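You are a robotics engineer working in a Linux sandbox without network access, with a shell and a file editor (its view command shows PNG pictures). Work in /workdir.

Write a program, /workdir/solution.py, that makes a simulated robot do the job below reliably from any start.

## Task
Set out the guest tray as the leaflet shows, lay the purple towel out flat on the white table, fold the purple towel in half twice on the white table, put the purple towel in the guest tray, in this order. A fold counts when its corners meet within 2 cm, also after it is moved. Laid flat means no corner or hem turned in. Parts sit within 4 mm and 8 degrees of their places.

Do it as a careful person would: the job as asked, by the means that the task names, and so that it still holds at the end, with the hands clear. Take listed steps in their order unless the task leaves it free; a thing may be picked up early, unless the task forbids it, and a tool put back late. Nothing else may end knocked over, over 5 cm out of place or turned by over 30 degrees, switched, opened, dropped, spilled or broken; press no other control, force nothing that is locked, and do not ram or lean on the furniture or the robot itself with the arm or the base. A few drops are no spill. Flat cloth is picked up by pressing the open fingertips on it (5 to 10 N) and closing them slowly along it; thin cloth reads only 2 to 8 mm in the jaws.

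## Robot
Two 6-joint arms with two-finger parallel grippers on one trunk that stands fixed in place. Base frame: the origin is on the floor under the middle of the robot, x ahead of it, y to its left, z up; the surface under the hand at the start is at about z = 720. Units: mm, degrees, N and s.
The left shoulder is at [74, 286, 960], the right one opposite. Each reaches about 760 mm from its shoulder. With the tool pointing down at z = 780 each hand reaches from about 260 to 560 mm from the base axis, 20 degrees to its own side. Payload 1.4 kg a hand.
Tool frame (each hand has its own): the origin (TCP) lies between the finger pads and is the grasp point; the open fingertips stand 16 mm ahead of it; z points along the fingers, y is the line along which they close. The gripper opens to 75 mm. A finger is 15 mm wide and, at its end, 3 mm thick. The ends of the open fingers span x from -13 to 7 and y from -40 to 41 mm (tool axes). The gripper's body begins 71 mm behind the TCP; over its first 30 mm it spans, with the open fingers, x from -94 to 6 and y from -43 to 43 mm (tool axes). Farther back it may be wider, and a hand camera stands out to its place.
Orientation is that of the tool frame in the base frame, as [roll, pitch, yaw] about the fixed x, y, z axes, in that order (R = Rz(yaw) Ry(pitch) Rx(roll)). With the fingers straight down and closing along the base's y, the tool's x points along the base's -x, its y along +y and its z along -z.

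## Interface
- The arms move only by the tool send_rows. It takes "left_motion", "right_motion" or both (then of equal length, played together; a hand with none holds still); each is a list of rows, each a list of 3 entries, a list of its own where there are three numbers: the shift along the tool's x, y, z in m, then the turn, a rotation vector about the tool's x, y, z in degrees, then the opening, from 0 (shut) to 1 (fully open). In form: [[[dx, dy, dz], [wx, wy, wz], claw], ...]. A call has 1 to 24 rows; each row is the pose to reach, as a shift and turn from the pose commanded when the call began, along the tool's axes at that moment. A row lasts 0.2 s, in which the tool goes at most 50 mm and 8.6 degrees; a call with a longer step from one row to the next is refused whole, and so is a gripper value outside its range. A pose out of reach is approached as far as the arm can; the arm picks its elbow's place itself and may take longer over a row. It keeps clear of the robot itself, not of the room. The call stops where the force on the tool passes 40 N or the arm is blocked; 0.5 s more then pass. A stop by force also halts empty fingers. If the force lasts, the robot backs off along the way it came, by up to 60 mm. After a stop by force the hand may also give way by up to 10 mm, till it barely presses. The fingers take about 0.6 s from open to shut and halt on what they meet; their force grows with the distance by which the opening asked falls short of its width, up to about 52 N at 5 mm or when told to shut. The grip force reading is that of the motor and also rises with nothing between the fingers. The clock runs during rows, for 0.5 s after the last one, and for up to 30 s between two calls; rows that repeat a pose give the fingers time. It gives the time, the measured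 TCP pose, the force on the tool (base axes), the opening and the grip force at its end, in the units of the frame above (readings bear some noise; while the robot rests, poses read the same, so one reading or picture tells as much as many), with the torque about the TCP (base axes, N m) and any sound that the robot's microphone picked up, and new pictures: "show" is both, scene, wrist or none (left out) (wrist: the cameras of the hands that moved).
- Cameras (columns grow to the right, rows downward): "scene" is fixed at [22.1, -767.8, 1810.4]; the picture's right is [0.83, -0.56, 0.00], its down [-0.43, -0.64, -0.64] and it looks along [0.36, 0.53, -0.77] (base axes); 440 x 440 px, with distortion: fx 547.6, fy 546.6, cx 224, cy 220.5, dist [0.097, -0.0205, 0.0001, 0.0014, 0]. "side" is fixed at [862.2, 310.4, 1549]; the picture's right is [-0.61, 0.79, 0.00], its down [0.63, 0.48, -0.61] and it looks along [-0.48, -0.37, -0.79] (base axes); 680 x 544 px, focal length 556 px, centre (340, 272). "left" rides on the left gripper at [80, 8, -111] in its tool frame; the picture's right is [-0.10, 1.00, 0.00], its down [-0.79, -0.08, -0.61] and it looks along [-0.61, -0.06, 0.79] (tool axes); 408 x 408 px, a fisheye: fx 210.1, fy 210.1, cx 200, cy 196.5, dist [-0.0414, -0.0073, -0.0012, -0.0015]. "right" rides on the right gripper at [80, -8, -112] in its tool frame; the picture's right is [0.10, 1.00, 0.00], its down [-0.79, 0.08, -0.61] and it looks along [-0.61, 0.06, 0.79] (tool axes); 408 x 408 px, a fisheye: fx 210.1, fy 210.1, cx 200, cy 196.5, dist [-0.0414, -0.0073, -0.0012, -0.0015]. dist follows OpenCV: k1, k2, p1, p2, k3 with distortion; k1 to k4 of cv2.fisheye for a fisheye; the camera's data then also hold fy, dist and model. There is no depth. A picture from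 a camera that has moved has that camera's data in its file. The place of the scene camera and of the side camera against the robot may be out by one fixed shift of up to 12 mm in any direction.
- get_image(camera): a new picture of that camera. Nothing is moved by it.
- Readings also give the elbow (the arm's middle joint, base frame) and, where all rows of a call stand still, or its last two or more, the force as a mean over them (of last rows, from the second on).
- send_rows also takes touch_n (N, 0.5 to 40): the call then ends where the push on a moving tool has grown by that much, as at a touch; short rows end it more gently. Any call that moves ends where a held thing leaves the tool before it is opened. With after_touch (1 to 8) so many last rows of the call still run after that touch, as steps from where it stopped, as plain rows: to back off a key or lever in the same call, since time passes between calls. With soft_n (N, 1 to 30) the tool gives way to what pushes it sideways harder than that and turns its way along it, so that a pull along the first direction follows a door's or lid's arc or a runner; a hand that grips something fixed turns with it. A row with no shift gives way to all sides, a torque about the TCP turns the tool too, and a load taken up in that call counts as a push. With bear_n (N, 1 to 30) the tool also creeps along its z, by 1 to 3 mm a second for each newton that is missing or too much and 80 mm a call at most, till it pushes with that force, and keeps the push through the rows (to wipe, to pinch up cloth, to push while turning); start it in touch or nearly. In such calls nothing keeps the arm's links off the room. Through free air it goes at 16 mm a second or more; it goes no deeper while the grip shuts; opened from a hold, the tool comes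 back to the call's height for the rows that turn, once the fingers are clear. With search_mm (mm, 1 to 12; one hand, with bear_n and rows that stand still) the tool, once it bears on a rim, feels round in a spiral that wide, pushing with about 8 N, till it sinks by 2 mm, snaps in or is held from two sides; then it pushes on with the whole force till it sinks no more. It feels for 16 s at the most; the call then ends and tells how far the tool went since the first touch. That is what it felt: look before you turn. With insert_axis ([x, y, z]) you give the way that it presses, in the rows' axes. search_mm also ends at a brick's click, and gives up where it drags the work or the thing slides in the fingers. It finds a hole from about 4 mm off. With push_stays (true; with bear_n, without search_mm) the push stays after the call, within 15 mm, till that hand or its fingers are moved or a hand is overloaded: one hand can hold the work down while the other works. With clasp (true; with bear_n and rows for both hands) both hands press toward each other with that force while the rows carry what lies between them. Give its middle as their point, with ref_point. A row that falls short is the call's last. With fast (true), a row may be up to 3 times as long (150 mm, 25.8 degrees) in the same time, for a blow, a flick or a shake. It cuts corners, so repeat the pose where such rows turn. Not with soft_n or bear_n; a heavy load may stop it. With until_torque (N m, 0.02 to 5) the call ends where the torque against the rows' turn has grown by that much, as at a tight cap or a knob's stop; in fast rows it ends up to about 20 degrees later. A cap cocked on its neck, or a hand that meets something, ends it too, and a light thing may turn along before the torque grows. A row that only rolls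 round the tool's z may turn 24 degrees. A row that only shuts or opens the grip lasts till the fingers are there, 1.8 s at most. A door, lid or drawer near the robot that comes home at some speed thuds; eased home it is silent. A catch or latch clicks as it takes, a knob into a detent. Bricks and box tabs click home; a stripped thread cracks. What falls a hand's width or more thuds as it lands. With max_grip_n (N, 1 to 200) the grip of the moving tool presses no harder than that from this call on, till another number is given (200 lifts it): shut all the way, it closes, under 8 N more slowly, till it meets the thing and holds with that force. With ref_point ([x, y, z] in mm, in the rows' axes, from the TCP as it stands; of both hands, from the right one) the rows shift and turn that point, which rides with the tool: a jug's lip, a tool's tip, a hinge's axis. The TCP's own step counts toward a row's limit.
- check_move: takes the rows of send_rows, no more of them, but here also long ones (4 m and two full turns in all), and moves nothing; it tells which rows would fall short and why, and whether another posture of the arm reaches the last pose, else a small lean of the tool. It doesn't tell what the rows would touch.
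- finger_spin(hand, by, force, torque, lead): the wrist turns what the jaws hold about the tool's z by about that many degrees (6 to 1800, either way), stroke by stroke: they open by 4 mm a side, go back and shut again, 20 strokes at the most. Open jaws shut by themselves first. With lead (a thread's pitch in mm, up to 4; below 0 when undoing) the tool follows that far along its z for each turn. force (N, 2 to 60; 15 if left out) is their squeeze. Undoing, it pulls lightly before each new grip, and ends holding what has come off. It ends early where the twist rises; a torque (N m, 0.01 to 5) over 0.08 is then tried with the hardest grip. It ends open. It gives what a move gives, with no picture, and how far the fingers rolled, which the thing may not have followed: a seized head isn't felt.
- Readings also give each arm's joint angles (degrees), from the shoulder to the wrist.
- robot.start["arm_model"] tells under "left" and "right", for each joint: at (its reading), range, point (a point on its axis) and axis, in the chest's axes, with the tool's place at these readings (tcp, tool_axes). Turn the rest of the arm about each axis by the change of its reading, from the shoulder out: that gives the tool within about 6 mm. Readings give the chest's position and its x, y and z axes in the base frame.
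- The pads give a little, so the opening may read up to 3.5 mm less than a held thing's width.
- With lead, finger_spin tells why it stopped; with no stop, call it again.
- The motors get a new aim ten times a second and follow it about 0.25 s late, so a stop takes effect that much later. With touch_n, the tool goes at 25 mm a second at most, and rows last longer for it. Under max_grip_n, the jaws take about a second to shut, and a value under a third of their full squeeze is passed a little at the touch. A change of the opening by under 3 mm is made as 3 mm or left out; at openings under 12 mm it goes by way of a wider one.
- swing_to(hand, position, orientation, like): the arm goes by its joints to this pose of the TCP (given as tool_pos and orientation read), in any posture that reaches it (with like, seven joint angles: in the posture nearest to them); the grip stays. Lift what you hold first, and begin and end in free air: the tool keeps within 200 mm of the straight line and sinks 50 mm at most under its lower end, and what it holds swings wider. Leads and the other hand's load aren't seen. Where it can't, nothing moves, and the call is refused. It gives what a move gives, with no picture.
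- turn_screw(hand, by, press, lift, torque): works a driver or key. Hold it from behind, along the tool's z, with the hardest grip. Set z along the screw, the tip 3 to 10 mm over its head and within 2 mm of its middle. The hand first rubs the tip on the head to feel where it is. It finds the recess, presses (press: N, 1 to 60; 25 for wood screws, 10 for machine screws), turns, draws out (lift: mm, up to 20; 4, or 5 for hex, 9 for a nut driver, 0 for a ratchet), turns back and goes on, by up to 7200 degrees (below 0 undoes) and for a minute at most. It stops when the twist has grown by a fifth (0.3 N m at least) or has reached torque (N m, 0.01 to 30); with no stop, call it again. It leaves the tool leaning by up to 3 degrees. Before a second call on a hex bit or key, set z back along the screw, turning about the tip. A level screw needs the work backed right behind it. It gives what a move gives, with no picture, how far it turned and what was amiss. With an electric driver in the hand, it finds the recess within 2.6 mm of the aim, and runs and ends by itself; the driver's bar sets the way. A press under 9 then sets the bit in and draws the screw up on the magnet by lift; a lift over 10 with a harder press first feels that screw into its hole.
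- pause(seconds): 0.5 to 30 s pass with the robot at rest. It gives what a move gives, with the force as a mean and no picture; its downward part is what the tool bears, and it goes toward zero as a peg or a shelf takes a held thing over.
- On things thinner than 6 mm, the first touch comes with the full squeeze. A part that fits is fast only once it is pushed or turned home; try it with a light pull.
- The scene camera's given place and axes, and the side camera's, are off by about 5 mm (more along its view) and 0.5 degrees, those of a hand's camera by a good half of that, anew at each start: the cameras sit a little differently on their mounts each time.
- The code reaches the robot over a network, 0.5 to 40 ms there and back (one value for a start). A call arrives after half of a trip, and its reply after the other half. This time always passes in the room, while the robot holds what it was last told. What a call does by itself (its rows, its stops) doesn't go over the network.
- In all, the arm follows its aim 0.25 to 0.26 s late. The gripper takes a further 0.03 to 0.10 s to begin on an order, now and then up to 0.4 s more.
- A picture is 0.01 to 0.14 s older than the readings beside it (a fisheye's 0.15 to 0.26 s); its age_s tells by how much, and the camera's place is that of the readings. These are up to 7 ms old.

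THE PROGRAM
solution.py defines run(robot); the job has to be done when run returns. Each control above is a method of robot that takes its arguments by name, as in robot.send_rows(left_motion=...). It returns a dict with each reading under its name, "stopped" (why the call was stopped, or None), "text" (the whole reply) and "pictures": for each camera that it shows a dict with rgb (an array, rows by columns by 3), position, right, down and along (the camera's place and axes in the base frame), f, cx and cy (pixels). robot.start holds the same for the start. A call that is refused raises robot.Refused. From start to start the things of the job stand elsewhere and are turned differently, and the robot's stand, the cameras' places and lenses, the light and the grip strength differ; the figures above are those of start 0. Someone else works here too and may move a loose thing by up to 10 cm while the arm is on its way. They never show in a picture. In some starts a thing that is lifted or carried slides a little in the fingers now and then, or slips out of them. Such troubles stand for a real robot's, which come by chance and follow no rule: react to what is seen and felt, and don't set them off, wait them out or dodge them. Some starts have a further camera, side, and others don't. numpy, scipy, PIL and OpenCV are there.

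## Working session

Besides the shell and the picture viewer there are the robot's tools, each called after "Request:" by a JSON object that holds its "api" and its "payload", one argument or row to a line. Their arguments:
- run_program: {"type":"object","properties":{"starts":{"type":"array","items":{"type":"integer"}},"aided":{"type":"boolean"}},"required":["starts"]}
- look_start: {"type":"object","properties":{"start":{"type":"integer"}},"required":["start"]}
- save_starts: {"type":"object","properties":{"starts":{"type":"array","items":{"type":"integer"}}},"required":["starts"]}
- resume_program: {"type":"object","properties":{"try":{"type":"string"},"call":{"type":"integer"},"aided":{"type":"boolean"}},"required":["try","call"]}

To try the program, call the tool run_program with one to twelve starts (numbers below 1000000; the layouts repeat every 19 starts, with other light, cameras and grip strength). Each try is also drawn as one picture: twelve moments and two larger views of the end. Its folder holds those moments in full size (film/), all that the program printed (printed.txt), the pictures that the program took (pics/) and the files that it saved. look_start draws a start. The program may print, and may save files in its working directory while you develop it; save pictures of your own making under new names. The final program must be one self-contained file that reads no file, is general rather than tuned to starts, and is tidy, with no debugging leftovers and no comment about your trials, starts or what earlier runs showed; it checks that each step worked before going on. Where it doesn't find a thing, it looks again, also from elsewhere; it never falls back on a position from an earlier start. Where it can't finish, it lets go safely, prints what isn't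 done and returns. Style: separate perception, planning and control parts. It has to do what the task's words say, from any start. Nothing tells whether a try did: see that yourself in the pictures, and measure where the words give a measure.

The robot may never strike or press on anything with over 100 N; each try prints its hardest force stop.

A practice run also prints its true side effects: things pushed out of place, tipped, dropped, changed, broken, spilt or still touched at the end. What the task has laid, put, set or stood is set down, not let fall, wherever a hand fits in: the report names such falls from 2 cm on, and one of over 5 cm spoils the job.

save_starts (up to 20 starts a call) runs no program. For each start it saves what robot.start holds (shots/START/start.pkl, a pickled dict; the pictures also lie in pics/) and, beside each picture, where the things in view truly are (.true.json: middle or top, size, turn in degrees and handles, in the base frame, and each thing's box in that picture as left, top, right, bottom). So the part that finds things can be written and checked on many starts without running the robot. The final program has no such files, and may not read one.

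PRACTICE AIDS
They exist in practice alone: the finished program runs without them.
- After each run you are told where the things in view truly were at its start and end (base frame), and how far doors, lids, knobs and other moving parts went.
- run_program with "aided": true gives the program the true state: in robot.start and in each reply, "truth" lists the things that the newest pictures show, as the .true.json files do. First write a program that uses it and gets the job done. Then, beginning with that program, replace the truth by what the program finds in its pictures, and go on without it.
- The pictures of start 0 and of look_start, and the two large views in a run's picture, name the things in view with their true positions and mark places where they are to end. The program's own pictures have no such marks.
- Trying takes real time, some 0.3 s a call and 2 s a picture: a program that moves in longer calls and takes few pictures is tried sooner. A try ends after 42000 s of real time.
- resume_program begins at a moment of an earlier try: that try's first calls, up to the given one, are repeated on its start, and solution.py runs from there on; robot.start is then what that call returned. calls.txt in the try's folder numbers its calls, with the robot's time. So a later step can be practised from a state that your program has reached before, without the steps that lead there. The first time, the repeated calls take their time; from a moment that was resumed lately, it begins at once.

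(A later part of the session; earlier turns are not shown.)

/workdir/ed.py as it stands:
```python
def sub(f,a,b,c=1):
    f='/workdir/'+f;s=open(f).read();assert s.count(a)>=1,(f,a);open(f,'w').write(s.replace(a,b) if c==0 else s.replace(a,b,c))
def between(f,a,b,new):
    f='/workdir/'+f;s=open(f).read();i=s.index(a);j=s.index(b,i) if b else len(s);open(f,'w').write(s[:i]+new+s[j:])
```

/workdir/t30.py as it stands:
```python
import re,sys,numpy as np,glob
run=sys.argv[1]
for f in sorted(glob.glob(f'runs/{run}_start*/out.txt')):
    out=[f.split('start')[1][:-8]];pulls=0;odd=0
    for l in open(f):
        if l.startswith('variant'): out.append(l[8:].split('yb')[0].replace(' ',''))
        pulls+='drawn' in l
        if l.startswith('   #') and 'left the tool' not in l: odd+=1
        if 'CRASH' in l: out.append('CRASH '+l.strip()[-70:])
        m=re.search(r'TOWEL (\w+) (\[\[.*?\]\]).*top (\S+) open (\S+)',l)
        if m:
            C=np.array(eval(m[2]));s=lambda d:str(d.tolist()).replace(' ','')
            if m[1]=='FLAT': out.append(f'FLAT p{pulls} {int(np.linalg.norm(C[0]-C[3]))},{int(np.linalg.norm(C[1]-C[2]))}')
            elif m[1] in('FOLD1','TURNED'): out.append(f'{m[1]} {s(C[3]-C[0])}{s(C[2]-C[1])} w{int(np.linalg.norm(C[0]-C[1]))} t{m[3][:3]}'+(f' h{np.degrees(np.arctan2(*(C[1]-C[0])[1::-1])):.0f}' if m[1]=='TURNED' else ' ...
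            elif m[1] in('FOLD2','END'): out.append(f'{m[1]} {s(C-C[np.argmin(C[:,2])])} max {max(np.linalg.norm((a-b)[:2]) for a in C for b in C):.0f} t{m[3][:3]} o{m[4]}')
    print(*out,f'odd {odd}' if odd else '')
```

Request:
{"api": "run_program", "payload": {
  "starts": [2,3,7,9,16,0,5,15,1,12,17,18],
  "aided": true
}}

```text
start 2: the program ran to its end; ended at 192 s after 129 calls; force stops 0; side effects: none; picture: runs/018_start2/film.png
truly, at the start (base frame, mm): small shampoo bottle middle [415.0, -435.0, 770.0], turned -83.0 degrees; small conditioner bottle middle [488.0, -356.0, 770.0], turned -94.0 degrees; small body wash bottle middle [480.0, -435.0, 770.0], turned -97.0 degrees; small lotion bottle middle [415.0, -365.0, 770.0], turned -97.0 degrees; china soap dish middle [325.0, -373.0, 736.0], turned -88.0 degrees; guest soap middle [240.0, -445.0, 739.0], turned -92.0 degrees; cotton pad jar middle [354.0, -460.0, 756.0], turned -68.0 degrees; wooden jar lid middle [228.0, -370.0, 737.0], turned -88.0 degrees; purple towel middle [569.0, 234.0, 733.0], its own corners [[618.0, 57.0, 727.0], [711.0, 312.0, 723.0], [489.0, 411.0, 725.0], [426.0, 160.0, 723.0]], 54% lying open; white table top [565.0, -310.0, 720.0], turned -90.0 degrees; guest tray top [355.0, -105.0, 734.0], turned -90.0 degrees; bamboo guest tray middle [355.0, -162.0, 741.0], turned -90.0 degrees; green work board middle [345.0, -240.0, 724.0], turned -90.0 degrees
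truly, at the end (base frame, mm): small shampoo bottle middle [415.0, -435.0, 770.0], turned -83.0 degrees; small conditioner bottle middle [488.0, -356.0, 770.0], turned -94.0 degrees; small body wash bottle middle [480.0, -435.0, 770.0], turned -97.0 degrees; small lotion bottle middle [415.0, -365.0, 770.0], turned -97.0 degrees; china soap dish middle [325.0, -373.0, 736.0], turned -88.0 degrees; guest soap middle [240.0, -445.0, 739.0], turned -92.0 degrees; cotton pad jar middle [354.0, -460.0, 756.0], turned -68.0 degrees; wooden jar lid middle [228.0, -370.0, 737.0], turned -88.0 degrees; purple towel middle [347.0, -118.0, 749.0], its own corners [[258.0, -180.0, 765.0], [252.0, -184.0, 737.0], [259.0, -192.0, 744.0], [265.0, -191.0, 753.0]], 25% lying open; white table top [565.0, -310.0, 720.0], turned -90.0 degrees; guest tray top [355.0, -105.0, 734.0], turned -90.0 degrees; bamboo guest tray middle [355.0, -162.0, 741.0], turned -90.0 degrees; green work board middle [345.0, -240.0, 724.0], turned -90.0 degrees; guest tray leaflet middle [666.0, -341.0, 853.0], turned -91.0 degrees

start 3: the program ran to its end; ended at 48 s after 32 calls; force stops 0; side effects: gt towel is still touched; picture: runs/018_start3/film.png
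truly, at the start (base frame, mm): small shampoo bottle middle [415.0, -535.0, 770.0], turned -83.0 degrees; small conditioner bottle middle [472.0, -473.0, 770.0], turned -117.0 degrees; small body wash bottle middle [494.0, -548.0, 770.0], turned 58.0 degrees; small lotion bottle middle [415.0, -465.0, 770.0], turned -97.0 degrees; china soap dish middle [325.0, -473.0, 736.0], turned -88.0 degrees; guest soap middle [240.0, -545.0, 739.0], turned -92.0 degrees; cotton pad jar middle [308.0, -548.0, 756.0], turned 90.0 degrees; wooden jar lid middle [228.0, -470.0, 737.0], turned -88.0 degrees; purple towel middle [564.0, 101.0, 733.0], its own corners [[630.0, -70.0, 727.0], [698.0, 193.0, 723.0], [467.0, 269.0, 725.0], [429.0, 14.0, 723.0]], 54% lying open; white table top [565.0, -410.0, 720.0], turned -90.0 degrees; guest tray top [355.0, -205.0, 734.0], turned -90.0 degrees; bamboo guest tray middle [355.0, -262.0, 741.0], turned -90.0 degrees; green work board middle [345.0, -340.0, 724.0], turned -90.0 degrees
truly, at the end (base frame, mm): small shampoo bottle middle [415.0, -535.0, 770.0], turned -83.0 degrees; small conditioner bottle middle [472.0, -473.0, 770.0], turned -117.0 degrees; small body wash bottle middle [494.0, -548.0, 770.0], turned 58.0 degrees; small lotion bottle middle [415.0, -465.0, 770.0], turned -97.0 degrees; china soap dish middle [325.0, -473.0, 736.0], turned -88.0 degrees; guest soap middle [240.0, -545.0, 739.0], turned -92.0 degrees; cotton pad jar middle [308.0, -548.0, 756.0], turned 90.0 degrees; wooden jar lid middle [228.0, -470.0, 737.0], turned -88.0 degrees; purple towel middle [460.0, 105.0, 723.0], its own corners [[643.0, -65.0, 727.0], [677.0, 207.0, 723.0], [265.0, 261.0, 725.0], [253.0, -13.0, 723.0]], 99% lying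 open; white table top [565.0, -410.0, 720.0], turned -90.0 degrees; guest tray top [355.0, -205.0, 734.0], turned -90.0 degrees; bamboo guest tray middle [355.0, -262.0, 741.0], turned -90.0 degrees; green work board middle [345.0, -340.0, 724.0], turned -90.0 degrees; guest tray leaflet middle [680.0, -424.0, 853.0], turned -94.0 degrees
failed, see out.txt

start 7: the program ran to its end; ended at 202 s after 138 calls; force stops 0; side effects: none; picture: runs/018_start7/film.png
truly, at the start (base frame, mm): small shampoo bottle middle [402.0, -365.0, 770.0], turned -173.0 degrees; small conditioner bottle middle [480.0, -265.0, 770.0], turned -84.0 degrees; small body wash bottle middle [480.0, -335.0, 770.0], turned -97.0 degrees; small lotion bottle middle [415.0, -265.0, 770.0], turned -97.0 degrees; china soap dish middle [325.0, -273.0, 736.0], turned -88.0 degrees; guest soap middle [240.0, -345.0, 739.0], turned -92.0 degrees; cotton pad jar middle [337.0, -353.0, 756.0], turned -90.0 degrees; wooden jar lid middle [228.0, -270.0, 737.0], turned -88.0 degrees; purple towel middle [464.0, 329.0, 733.0], its own corners [[498.0, 149.0, 727.0], [612.0, 396.0, 723.0], [398.0, 512.0, 725.0], [316.0, 268.0, 723.0]], 54% lying open; white table top [565.0, -210.0, 720.0], turned -90.0 degrees; guest tray top [355.0, -5.0, 734.0], turned -90.0 degrees; bamboo guest tray middle [355.0, -62.0, 741.0], turned -90.0 degrees; green work board middle [345.0, -140.0, 724.0], turned -90.0 degrees
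truly, at the end (base frame, mm): small shampoo bottle middle [402.0, -365.0, 770.0], turned -173.0 degrees; small conditioner bottle middle [480.0, -265.0, 770.0], turned -84.0 degrees; small body wash bottle middle [480.0, -335.0, 770.0], turned -97.0 degrees; small lotion bottle middle [415.0, -265.0, 770.0], turned -97.0 degrees; china soap dish middle [325.0, -273.0, 736.0], turned -88.0 degrees; guest soap middle [240.0, -345.0, 739.0], turned -92.0 degrees; cotton pad jar middle [337.0, -353.0, 756.0], turned -90.0 degrees; wooden jar lid middle [228.0, -270.0, 737.0], turned -88.0 degrees; purple towel middle [345.0, -16.0, 749.0], its own corners [[261.0, -83.0, 760.0], [251.0, -72.0, 737.0], [264.0, -92.0, 739.0], [253.0, -92.0, 748.0]], 25% lying open; white table top [565.0, -210.0, 720.0], turned -90.0 degrees; guest tray top [355.0, -5.0, 734.0], turned -90.0 degrees; bamboo guest tray middle [355.0, -62.0, 741.0], turned -90.0 degrees; green work board middle [345.0, -140.0, 724.0], turned -90.0 degrees; guest tray leaflet middle [671.0, -221.0, 853.0], turned -104.0 degrees

start 9: the program ran to its end; ended at 186 s after 128 calls; force stops 0; side effects: none; picture: runs/018_start9/film.png
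truly, at the start (base frame, mm): small shampoo bottle middle [515.0, -335.0, 770.0], turned -83.0 degrees; small conditioner bottle middle [580.0, -265.0, 770.0], turned -84.0 degrees; small body wash bottle middle [580.0, -335.0, 770.0], turned -97.0 degrees; small lotion bottle middle [515.0, -265.0, 770.0], turned -97.0 degrees; china soap dish middle [425.0, -273.0, 736.0], turned -88.0 degrees; guest soap middle [367.0, -366.0, 739.0], turned 102.0 degrees; cotton pad jar middle [437.0, -353.0, 756.0], turned -90.0 degrees; wooden jar lid middle [328.0, -270.0, 737.0], turned -88.0 degrees; purple towel middle [586.0, 359.0, 733.0], its own corners [[662.0, 192.0, 727.0], [714.0, 458.0, 723.0], [479.0, 522.0, 725.0], [456.0, 265.0, 723.0]], 54% lying open; guest tray top [455.0, -5.0, 734.0], turned -90.0 degrees; bamboo guest tray middle [455.0, -62.0, 741.0], turned -90.0 degrees; green work board middle [445.0, -140.0, 724.0], turned -90.0 degrees
truly, at the end (base frame, mm): small shampoo bottle middle [515.0, -335.0, 770.0], turned -83.0 degrees; small conditioner bottle middle [580.0, -265.0, 770.0], turned -84.0 degrees; small body wash bottle middle [580.0, -335.0, 770.0], turned -97.0 degrees; small lotion bottle middle [515.0, -265.0, 770.0], turned -97.0 degrees; china soap dish middle [425.0, -273.0, 736.0], turned -88.0 degrees; guest soap middle [367.0, -366.0, 739.0], turned 102.0 degrees; cotton pad jar middle [437.0, -353.0, 756.0], turned -90.0 degrees; wooden jar lid middle [328.0, -270.0, 737.0], turned -88.0 degrees; purple towel middle [450.0, -7.0, 748.0], its own corners [[367.0, -68.0, 767.0], [372.0, -62.0, 736.0], [348.0, -72.0, 744.0], [361.0, -83.0, 755.0]], 27% lying open; guest tray top [455.0, -5.0, 734.0], turned -90.0 degrees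; bamboo guest tray middle [455.0, -62.0, 741.0], turned -90.0 degrees; green work board middle [445.0, -140.0, 724.0], turned -90.0 degrees; guest tray leaflet middle [742.0, -105.0, 853.0], turned -89.0 degrees

start 16: the program ran to its end; ended at 203 s after 139 calls; force stops 0; side effects: none; picture: runs/018_start16/film.png
truly, at the start (base frame, mm): small shampoo bottle middle [415.0, -335.0, 770.0], turned -83.0 degrees; small conditioner bottle middle [494.0, -282.0, 770.0], turned -4.0 degrees; small body wash bottle middle [480.0, -335.0, 770.0], turned -97.0 degrees; small lotion bottle middle [415.0, -265.0, 770.0], turned -97.0 degrees; china soap dish middle [325.0, -273.0, 736.0], turned -88.0 degrees; guest soap middle [240.0, -345.0, 739.0], turned -92.0 degrees; cotton pad jar middle [337.0, -353.0, 756.0], turned -90.0 degrees; wooden jar lid middle [228.0, -270.0, 737.0], turned -88.0 degrees; purple towel middle [537.0, 313.0, 733.0], its own corners [[638.0, 160.0, 727.0], [647.0, 431.0, 723.0], [405.0, 456.0, 725.0], [424.0, 199.0, 723.0]], 55% lying open; white table top [565.0, -210.0, 720.0], turned -90.0 degrees; guest tray top [355.0, -5.0, 734.0], turned -90.0 degrees; bamboo guest tray middle [355.0, -62.0, 741.0], turned -90.0 degrees; green work board middle [345.0, -140.0, 724.0], turned -90.0 degrees
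truly, at the end (base frame, mm): small shampoo bottle middle [415.0, -335.0, 770.0], turned -83.0 degrees; small conditioner bottle middle [494.0, -282.0, 770.0], turned -4.0 degrees; small body wash bottle middle [480.0, -335.0, 770.0], turned -97.0 degrees; small lotion bottle middle [415.0, -265.0, 770.0], turned -97.0 degrees; china soap dish middle [325.0, -273.0, 736.0], turned -88.0 degrees; guest soap middle [240.0, -345.0, 739.0], turned -92.0 degrees; cotton pad jar middle [337.0, -353.0, 756.0], turned -90.0 degrees; wooden jar lid middle [228.0, -270.0, 737.0], turned -88.0 degrees; purple towel middle [344.0, -18.0, 748.0], its own corners [[254.0, -77.0, 763.0], [249.0, -83.0, 737.0], [258.0, -92.0, 746.0], [259.0, -95.0, 757.0]], 25% lying open; white table top [565.0, -210.0, 720.0], turned -90.0 degrees; guest tray top [355.0, -5.0, 734.0], turned -90.0 degrees; bamboo guest tray middle [355.0, -62.0, 741.0], turned -90.0 degrees; green work board middle [345.0, -140.0, 724.0], turned -90.0 degrees; guest tray leaflet middle [700.0, -156.0, 853.0], turned -93.0 degrees

start 0: the program ran to its end; ended at 177 s after 121 calls; force stops 0; side effects: none; picture: runs/018_start0/film.png
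truly, at the start (base frame, mm): small shampoo bottle middle [465.0, -385.0, 770.0], turned -83.0 degrees; small conditioner bottle middle [530.0, -315.0, 770.0], turned -84.0 degrees; small body wash bottle middle [530.0, -385.0, 770.0], turned -97.0 degrees; small lotion bottle middle [465.0, -315.0, 770.0], turned -97.0 degrees; china soap dish middle [375.0, -323.0, 736.0], turned -88.0 degrees; guest soap middle [290.0, -395.0, 739.0], turned -92.0 degrees; cotton pad jar middle [387.0, -403.0, 756.0], turned -90.0 degrees; wooden jar lid middle [278.0, -320.0, 737.0], turned -88.0 degrees; purple towel middle [584.0, 277.0, 733.0], its own corners [[713.0, 147.0, 727.0], [669.0, 414.0, 723.0], [427.0, 391.0, 725.0], [495.0, 143.0, 723.0]], 53% lying open; white table top [615.0, -260.0, 720.0], turned -90.0 degrees; guest tray top [405.0, -55.0, 734.0], turned -90.0 degrees; green work board middle [395.0, -190.0, 724.0], turned -90.0 degrees; bamboo guest tray middle [405.0, -112.0, 741.0], turned -90.0 degrees; guest tray leaflet middle [755.0, -262.0, 853.0], turned -97.0 degrees
truly, at the end (base frame, mm): small shampoo bottle middle [465.0, -385.0, 770.0], turned -83.0 degrees; small conditioner bottle middle [530.0, -315.0, 770.0], turned -84.0 degrees; small body wash bottle middle [530.0, -385.0, 770.0], turned -97.0 degrees; small lotion bottle middle [465.0, -315.0, 770.0], turned -97.0 degrees; china soap dish middle [375.0, -323.0, 736.0], turned -88.0 degrees; guest soap middle [290.0, -395.0, 739.0], turned -92.0 degrees; cotton pad jar middle [387.0, -403.0, 756.0], turned -90.0 degrees; wooden jar lid middle [278.0, -320.0, 737.0], turned -88.0 degrees; purple towel middle [389.0, -39.0, 754.0], its own corners [[314.0, -115.0, 753.0],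 [353.0, -4.0, 737.0], [317.0, -107.0, 737.0], [295.0, -100.0, 741.0]], 25% lying open; white table top [615.0, -260.0, 720.0], turned -90.0 degrees; guest tray top [405.0, -55.0, 734.0], turned -90.0 degrees; bamboo guest tray middle [405.0, -112.0, 741.0], turned -90.0 degrees; green work board middle [395.0, -190.0, 724.0], turned -90.0 degrees; guest tray leaflet middle [755.0, -262.0, 853.0], turned -97.0 degrees

start 5: the program ran to its end; ended at 188 s after 128 calls; force stops 0; side effects: none; picture: runs/018_start5/film.png
truly, at the start (base frame, mm): small shampoo bottle middle [412.0, -472.0, 770.0], turned -106.0 degrees; small conditioner bottle middle [480.0, -415.0, 770.0], turned -84.0 degrees; small body wash bottle middle [480.0, -485.0, 770.0], turned -97.0 degrees; small lotion bottle middle [415.0, -415.0, 770.0], turned -97.0 degrees; china soap dish middle [325.0, -423.0, 736.0], turned -88.0 degrees; guest soap middle [240.0, -495.0, 739.0], turned -92.0 degrees; cotton pad jar middle [337.0, -503.0, 756.0], turned -90.0 degrees; wooden jar lid middle [228.0, -420.0, 737.0], turned -88.0 degrees; purple towel middle [529.0, 171.0, 733.0], its own corners [[549.0, -11.0, 727.0], [681.0, 226.0, 723.0], [477.0, 358.0, 725.0], [376.0, 121.0, 723.0]], 54% lying open; white table top [565.0, -360.0, 720.0], turned -90.0 degrees; guest tray top [355.0, -155.0, 734.0], turned -90.0 degrees; green work board middle [345.0, -290.0, 724.0], turned -90.0 degrees; bamboo guest tray middle [355.0, -212.0, 741.0], turned -90.0 degrees; guest tray leaflet middle [673.0, -268.0, 853.0], turned -99.0 degrees
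truly, at the end (base frame, mm): small shampoo bottle middle [412.0, -472.0, 770.0], turned -106.0 degrees; small conditioner bottle middle [480.0, -415.0, 770.0], turned -84.0 degrees; small body wash bottle middle [480.0, -485.0, 770.0], turned -97.0 degrees; small lotion bottle middle [415.0, -415.0, 770.0], turned -97.0 degrees; china soap dish middle [325.0, -423.0, 736.0], turned -88.0 degrees; guest soap middle [240.0, -495.0, 739.0], turned -92.0 degrees; cotton pad jar middle [337.0, -503.0, 756.0], turned -90.0 degrees; wooden jar lid middle [228.0, -420.0, 737.0], turned -88.0 degrees; purple towel middle [347.0, -165.0, 747.0], its own corners [[263.0, -224.0, 765.0], [269.0, -235.0, 737.0], [253.0, -242.0, 739.0], [258.0, -241.0, 752.0]], 27% lying open; white table top [565.0, -360.0, 720.0], turned -90.0 degrees; guest tray top [355.0, -155.0, 734.0], turned -90.0 degrees; bamboo guest tray middle [355.0, -212.0, 741.0], turned -90.0 degrees; green work board middle [345.0, -290.0, 724.0], turned -90.0 degrees; guest tray leaflet middle [673.0, -268.0, 853.0], turned -99.0 degrees

start 15: the program ran to its end; ended at 189 s after 130 calls; force stops 0; side effects: none; picture: runs/018_start15/film.png
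truly, at the start (base frame, mm): small shampoo bottle middle [465.0, -485.0, 770.0], turned -83.0 degrees; small conditioner bottle middle [536.0, -403.0, 770.0], turned 105.0 degrees; small body wash bottle middle [531.0, -505.0, 770.0], turned 138.0 degrees; small lotion bottle middle [448.0, -434.0, 770.0], turned -6.0 degrees; china soap dish middle [375.0, -423.0, 736.0], turned -88.0 degrees; guest soap middle [290.0, -495.0, 739.0], turned -92.0 degrees; cotton pad jar middle [387.0, -503.0, 756.0], turned -90.0 degrees; wooden jar lid middle [278.0, -420.0, 737.0], turned -88.0 degrees; purple towel middle [588.0, 177.0, 733.0], its own corners [[658.0, 8.0, 727.0], [719.0, 272.0, 723.0], [486.0, 343.0, 725.0], [455.0, 87.0, 723.0]], 54% lying open; white table top [615.0, -360.0, 720.0], turned -90.0 degrees; guest tray top [405.0, -155.0, 734.0], turned -90.0 degrees; bamboo guest tray middle [405.0, -212.0, 741.0], turned -90.0 degrees; green work board middle [395.0, -290.0, 724.0], turned -90.0 degrees
truly, at the end (base frame, mm): small shampoo bottle middle [465.0, -485.0, 770.0], turned -83.0 degrees; small conditioner bottle middle [536.0, -403.0, 770.0], turned 105.0 degrees; small body wash bottle middle [531.0, -505.0, 770.0], turned 138.0 degrees; small lotion bottle middle [448.0, -434.0, 770.0], turned -6.0 degrees; china soap dish middle [375.0, -423.0, 736.0], turned -88.0 degrees; guest soap middle [290.0, -495.0, 739.0], turned -92.0 degrees; cotton pad jar middle [387.0, -503.0, 756.0], turned -90.0 degrees; wooden jar lid middle [278.0, -420.0, 737.0], turned -88.0 degrees; purple towel middle [400.0, -183.0, 751.0], its own corners [[342.0, -248.0, 794.0], [310.0, -242.0, 752.0], [315.0, -265.0, 768.0], [333.0, -274.0, 786.0]], 25%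 lying open; white table top [615.0, -360.0, 720.0], turned -90.0 degrees; guest tray top [405.0, -155.0, 734.0], turned -90.0 degrees; bamboo guest tray middle [405.0, -212.0, 741.0], turned -90.0 degrees; green work board middle [395.0, -290.0, 724.0], turned -90.0 degrees; guest tray leaflet middle [736.0, -355.0, 853.0], turned -75.0 degrees

start 1: the program ran to its end; ended at 208 s after 136 calls; force stops 0; side effects: none; picture: runs/018_start1/film.png
truly, at the start (base frame, mm): small shampoo bottle middle [420.0, -409.0, 770.0], turned 45.0 degrees; small conditioner bottle middle [495.0, -301.0, 770.0], turned 177.0 degrees; small body wash bottle middle [480.0, -385.0, 770.0], turned -97.0 degrees; small lotion bottle middle [396.0, -299.0, 770.0], turned -4.0 degrees; china soap dish middle [325.0, -323.0, 736.0], turned -88.0 degrees; guest soap middle [240.0, -395.0, 739.0], turned -92.0 degrees; cotton pad jar middle [337.0, -403.0, 756.0], turned -90.0 degrees; wooden jar lid middle [228.0, -320.0, 737.0], turned -88.0 degrees; purple towel middle [547.0, 276.0, 733.0], its own corners [[581.0, 96.0, 727.0], [695.0, 342.0, 723.0], [482.0, 459.0, 725.0], [399.0, 215.0, 723.0]], 54% lying open; white table top [565.0, -260.0, 720.0], turned -90.0 degrees; guest tray top [355.0, -55.0, 734.0], turned -90.0 degrees; bamboo guest tray middle [355.0, -112.0, 741.0], turned -90.0 degrees; green work board middle [345.0, -190.0, 724.0], turned -90.0 degrees; guest tray leaflet middle [648.0, -135.0, 853.0], turned -89.0 degrees
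truly, at the end (base frame, mm): small shampoo bottle middle [420.0, -409.0, 770.0], turned 45.0 degrees; small conditioner bottle middle [495.0, -301.0, 770.0], turned 177.0 degrees; small body wash bottle middle [480.0, -385.0, 770.0], turned -97.0 degrees; small lotion bottle middle [396.0, -299.0, 770.0], turned -4.0 degrees; china soap dish middle [325.0, -323.0, 736.0], turned -88.0 degrees; guest soap middle [240.0, -395.0, 739.0], turned -92.0 degrees; cotton pad jar middle [337.0, -403.0, 756.0], turned -90.0 degrees; wooden jar lid middle [228.0, -320.0, 737.0], turned -88.0 degrees; purple towel middle [323.0, -35.0, 754.0], its own corners [[278.0, -138.0, 737.0], [264.0, 72.0, 723.0], [279.0, 66.0, 723.0], [305.0, -142.0, 737.0]], 28% lying open; white table top [565.0, -260.0, 720.0], turned -90.0 degrees; guest tray top [355.0, -55.0, 734.0], turned -90.0 degrees; bamboo guest tray middle [355.0, -112.0, 741.0], turned -90.0 degrees; green work board middle [345.0, -190.0, 724.0], turned -90.0 degrees; guest tray leaflet middle [648.0, -135.0, 853.0], turned -89.0 degrees

start 12: the program ran to its end; ended at 187 s after 131 calls; force stops 0; side effects: none; picture: runs/018_start12/film.png
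truly, at the start (base frame, mm): small shampoo bottle middle [407.0, -429.0, 770.0], turned -24.0 degrees; small conditioner bottle middle [475.0, -351.0, 770.0], turned 54.0 degrees; small body wash bottle middle [480.0, -435.0, 770.0], turned -97.0 degrees; small lotion bottle middle [415.0, -365.0, 770.0], turned -97.0 degrees; china soap dish middle [325.0, -373.0, 736.0], turned -88.0 degrees; guest soap middle [240.0, -445.0, 739.0], turned -92.0 degrees; cotton pad jar middle [337.0, -453.0, 756.0], turned -90.0 degrees; wooden jar lid middle [228.0, -370.0, 737.0], turned -88.0 degrees; purple towel middle [529.0, 217.0, 733.0], its own corners [[585.0, 42.0, 727.0], [668.0, 300.0, 723.0], [442.0, 391.0, 725.0], [389.0, 138.0, 723.0]], 54% lying open; white table top [565.0, -310.0, 720.0], turned -90.0 degrees; guest tray top [355.0, -105.0, 734.0], turned -90.0 degrees; bamboo guest tray middle [355.0, -162.0, 741.0], turned -90.0 degrees; green work board middle [345.0, -240.0, 724.0], turned -90.0 degrees
truly, at the end (base frame, mm): small shampoo bottle middle [407.0, -429.0, 770.0], turned -24.0 degrees; small conditioner bottle middle [475.0, -351.0, 770.0], turned 54.0 degrees; small body wash bottle middle [480.0, -435.0, 770.0], turned -97.0 degrees; small lotion bottle middle [415.0, -365.0, 770.0], turned -97.0 degrees; china soap dish middle [325.0, -373.0, 736.0], turned -88.0 degrees; guest soap middle [240.0, -445.0, 739.0], turned -92.0 degrees; cotton pad jar middle [337.0, -453.0, 756.0], turned -90.0 degrees; wooden jar lid middle [228.0, -370.0, 737.0], turned -88.0 degrees; purple towel middle [335.0, -116.0, 750.0], its own corners [[247.0, -187.0, 762.0], [260.0, -179.0, 737.0], [260.0, -192.0, 738.0], [247.0, -203.0, 761.0]],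 25% lying open; white table top [565.0, -310.0, 720.0], turned -90.0 degrees; guest tray top [355.0, -105.0, 734.0], turned -90.0 degrees; bamboo guest tray middle [355.0, -162.0, 741.0], turned -90.0 degrees; green work board middle [345.0, -240.0, 724.0], turned -90.0 degrees; guest tray leaflet middle [651.0, -344.0, 853.0], turned -91.0 degrees

start 17: the program ran to its end; ended at 196 s after 133 calls; force stops 0; side effects: none; picture: runs/018_start17/film.png
truly, at the start (base frame, mm): small shampoo bottle middle [415.0, -485.0, 770.0], turned -83.0 degrees; small conditioner bottle middle [480.0, -415.0, 770.0], turned -84.0 degrees; small body wash bottle middle [461.0, -468.0, 770.0], turned 93.0 degrees; small lotion bottle middle [415.0, -415.0, 770.0], turned -97.0 degrees; china soap dish middle [325.0, -423.0, 736.0], turned -88.0 degrees; guest soap middle [262.0, -506.0, 739.0], turned 169.0 degrees; cotton pad jar middle [337.0, -503.0, 756.0], turned -90.0 degrees; wooden jar lid middle [228.0, -420.0, 737.0], turned -88.0 degrees; purple towel middle [559.0, 180.0, 733.0], its own corners [[576.0, -3.0, 727.0], [712.0, 232.0, 723.0], [511.0, 368.0, 725.0], [406.0, 132.0, 723.0]], 54% lying open; white table top [565.0, -360.0, 720.0], turned -90.0 degrees; guest tray top [355.0, -155.0, 734.0], turned -90.0 degrees; green work board middle [345.0, -290.0, 724.0], turned -90.0 degrees; bamboo guest tray middle [355.0, -212.0, 741.0], turned -90.0 degrees; guest tray leaflet middle [698.0, -356.0, 853.0], turned -74.0 degrees
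truly, at the end (base frame, mm): small shampoo bottle middle [415.0, -485.0, 770.0], turned -83.0 degrees; small conditioner bottle middle [480.0, -415.0, 770.0], turned -84.0 degrees; small body wash bottle middle [461.0, -468.0, 770.0], turned 93.0 degrees; small lotion bottle middle [415.0, -415.0, 770.0], turned -97.0 degrees; china soap dish middle [325.0, -423.0, 736.0], turned -88.0 degrees; guest soap middle [262.0, -506.0, 739.0], turned 169.0 degrees; cotton pad jar middle [337.0, -503.0, 756.0], turned -90.0 degrees; wooden jar lid middle [228.0, -420.0, 737.0], turned -88.0 degrees; purple towel middle [344.0, -171.0, 749.0], its own corners [[290.0, -239.0, 771.0], [265.0, -242.0, 737.0], [267.0, -260.0, 763.0], [272.0, -258.0, 771.0]], 26% lying open; white table top [565.0, -360.0, 720.0], turned -90.0 degrees; guest tray top [355.0, -155.0, 734.0], turned -90.0 degrees; bamboo guest tray middle [355.0, -212.0, 741.0], turned -90.0 degrees; green work board middle [345.0, -290.0, 724.0], turned -90.0 degrees; guest tray leaflet middle [698.0, -356.0, 853.0], turned -74.0 degrees

start 18: the program ran to its end; ended at 199 s after 136 calls; force stops 0; side effects: none; picture: runs/018_start18/film.png
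truly, at the start (base frame, mm): small shampoo bottle middle [428.0, -343.0, 770.0], turned 45.0 degrees; small conditioner bottle middle [480.0, -265.0, 770.0], turned -84.0 degrees; small body wash bottle middle [491.0, -368.0, 770.0], turned 47.0 degrees; small lotion bottle middle [415.0, -265.0, 770.0], turned -97.0 degrees; china soap dish middle [325.0, -273.0, 736.0], turned -88.0 degrees; guest soap middle [272.0, -354.0, 739.0], turned -6.0 degrees; cotton pad jar middle [337.0, -353.0, 756.0], turned -90.0 degrees; wooden jar lid middle [228.0, -270.0, 737.0], turned -88.0 degrees; purple towel middle [481.0, 336.0, 733.0], its own corners [[573.0, 177.0, 727.0], [598.0, 447.0, 723.0], [358.0, 486.0, 725.0], [362.0, 228.0, 723.0]], 53% lying open; white table top [565.0, -210.0, 720.0], turned -90.0 degrees; guest tray top [355.0, -5.0, 734.0], turned -90.0 degrees; bamboo guest tray middle [355.0, -62.0, 741.0], turned -90.0 degrees; green work board middle [345.0, -140.0, 724.0], turned -90.0 degrees; guest tray leaflet middle [646.0, -248.0, 853.0], turned -88.0 degrees
truly, at the end (base frame, mm): small shampoo bottle middle [428.0, -343.0, 770.0], turned 45.0 degrees; small conditioner bottle middle [480.0, -265.0, 770.0], turned -84.0 degrees; small body wash bottle middle [491.0, -368.0, 770.0], turned 47.0 degrees; small lotion bottle middle [415.0, -265.0, 770.0], turned -97.0 degrees; china soap dish middle [325.0, -273.0, 736.0], turned -88.0 degrees; guest soap middle [272.0, -354.0, 739.0], turned -6.0 degrees; cotton pad jar middle [337.0, -353.0, 756.0], turned -90.0 degrees; wooden jar lid middle [228.0, -270.0, 737.0], turned -88.0 degrees; purple towel middle [350.0, -10.0, 750.0], its own corners [[264.0, -86.0, 747.0], [272.0, -53.0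, 737.0], [283.0, -86.0, 737.0], [257.0, -90.0, 737.0]], 26% lying open; white table top [565.0, -210.0, 720.0], turned -90.0 degrees; guest tray top [355.0, -5.0, 734.0], turned -90.0 degrees; bamboo guest tray middle [355.0, -62.0, 741.0], turned -90.0 degrees; green work board middle [345.0, -140.0, 724.0], turned -90.0 degrees; guest tray leaflet middle [646.0, -248.0, 853.0], turned -88.0 degrees
```

```bash
cd /workdir; python t30.py 018 | sed 's/TURNED [^F]* h/h/' | cut -c1-300
```

```text
0 (26,10,52,10,0) FLAT p1 413,410 FOLD1 [14,7,15][-1,6,6] w268 t739 h-2 FOLD2 [[-32,15,27],[0,0,0],[6,0,6],[-16,0,12]] max 41 t758 o0.3 END [[-39,-111,16],[0,0,0],[-36,-103,0],[-58,-96,4]] max 118 t794 o0.25 
1 (26,4,75,-12,0) FLAT p3 410,413 FOLD1 [9,5,13][-2,0,7] w272 t737 h7 FOLD2 [[-14,13,26],[0,0,0],[3,3,6],[5,6,15]] max 20 t763 o0.27 END [[14,-210,14],[0,0,0],[15,-6,0],[41,-214,14]] max 218 t792 o0.28 
12 (18,4,66,10,4) FLAT p2 405,416 FOLD1 [7,6,14][-2,-2,6] w272 t739 h5 FOLD2 [[-7,5,29],[0,0,0],[1,1,5],[19,7,9]] max 26 t759 o0.27 END [[-13,-8,25],[0,0,0],[0,-13,1],[-13,-24,24]] max 27 t791 o0.25 
15 (18,10,66,-8,4) FLAT p2 411,414 FOLD1 [14,7,15][0,4,6] w270 t739 h2 FOLD2 [[-9,19,30],[0,0,0],[5,0,6],[7,3,12]] max 24 t756 o0.27 END [[32,-6,42],[0,0,0],[5,-23,16],[23,-32,34]] max 39 t794 o0.25 
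16 (26,10,66,10,4) FLAT p3 414,413 FOLD1 [0,2,13][-7,3,6] w270 t738 h4 FOLD2 [[-16,6,28],[0,0,0],[4,7,5],[4,9,11]] max 20 t764 o0.27 END [[5,6,26],[0,0,0],[9,-9,9],[10,-12,20]] max 19 t779 o0.25 
17 (10,4,75,10,0) FLAT p2 409,417 FOLD1 [16,11,15][2,4,5] w271 t739 h1 FOLD2 [[-2,27,26],[0,0,0],[6,-2,5],[10,5,13]] max 30 t757 o0.28 END [[25,3,34],[0,0,0],[2,-18,26],[7,-16,34]] max 31 t789 o0.26 
18 (26,10,58,-8,4) FLAT p3 412,413 FOLD1 [6,5,16][-3,3,5] w272 t740 h8 FOLD2 [[-24,5,28],[0,0,0],[4,4,5],[3,7,16]] max 28 t759 o0.27 END [[-8,-33,10],[0,0,0],[11,-33,0],[-15,-37,0]] max 40 t782 o0.26 
2 (10,4,66,10,4) FLAT p2 408,412 FOLD1 [4,3,15][-5,7,7] w269 t739 h1 FOLD2 [[-19,17,38],[0,0,0],[7,4,6],[6,17,17]] max 29 t761 o0.26 END [[6,4,28],[0,0,0],[7,-8,7],[13,-7,16]] max 15 t776 o0.25 
3 (10,4,52,10,0) CRASH nts_for <run_path>.Trouble: the left hand can't reach [652.  -1. 734.] 
5 (10,10,66,-8,0) FLAT p2 409,416 FOLD1 [5,5,15][1,7,5] w270 t740 h4 FOLD2 [[-15,28,34],[0,0,0],[7,-1,5],[5,13,14]] max 36 t757 o0.28 END [[-6,11,28],[0,0,0],[-16,-7,2],[-11,-6,15]] max 21 t781 o0.27 
7 (18,4,66,10,0) FLAT p3 412,413 FOLD1 [2,5,15][-2,7,5] w270 t740 h7 FOLD2 [[-11,9,31],[0,0,0],[6,3,5],[7,5,13]] max 18 t762 o0.27 END [[10,-11,23],[0,0,0],[13,-20,2],[2,-20,11]] max 24 t791 o0.25 
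9 (18,4,52,10,4) FLAT p2 409,411 FOLD1 [5,7,14][-2,5,5] w269 t738 h2 FOLD2 [[-7,18,28],[0,0,0],[6,2,5],[9,5,13]] max 21 t760 o0.27 END [[-5,-6,31],[0,0,0],[-24,-10,8],[-11,-21,19]] max 26 t778 o0.27 
```

```bash
cd /workdir && ls && wc -l src/*.py exp/dev.py exp/e15.py
```

```text
build.py
dbg.py
dry.py
ed.py
exp
lastrun.py
lib.py
pics
pics.py
runs
shots
solution.py
src
start0
t1.py
t10.py
t11.py
t12.py
t13.py
t14.py
t15.py
t16.py
t17.py
t18.py
t2.py
t20.py
t21.py
t22.py
t23.py
t24.py
t25.py
t26.py
t27.py
t28.py
t29.py
t3.py
t30.py
t31.py
t32.py
t33.py
t34.py
t35.py
t4.py
t5.py
t6.py
t7.py
t8.py
t9.py
tmp
tools_mont.py
   93 src/a_geometry.py
   36 src/b_shapes.py
  177 src/c_camera.py
  100 src/d_tray.py
  146 src/f_towel.py
  115 src/g_kinematics.py
   46 src/h_plan.py
  201 src/i_towel_plan.py
  177 src/j_control.py
   72 src/k_scene.py
  191 src/m_towel.py
   55 exp/dev.py
   22 exp/e15.py
 1431 total
```

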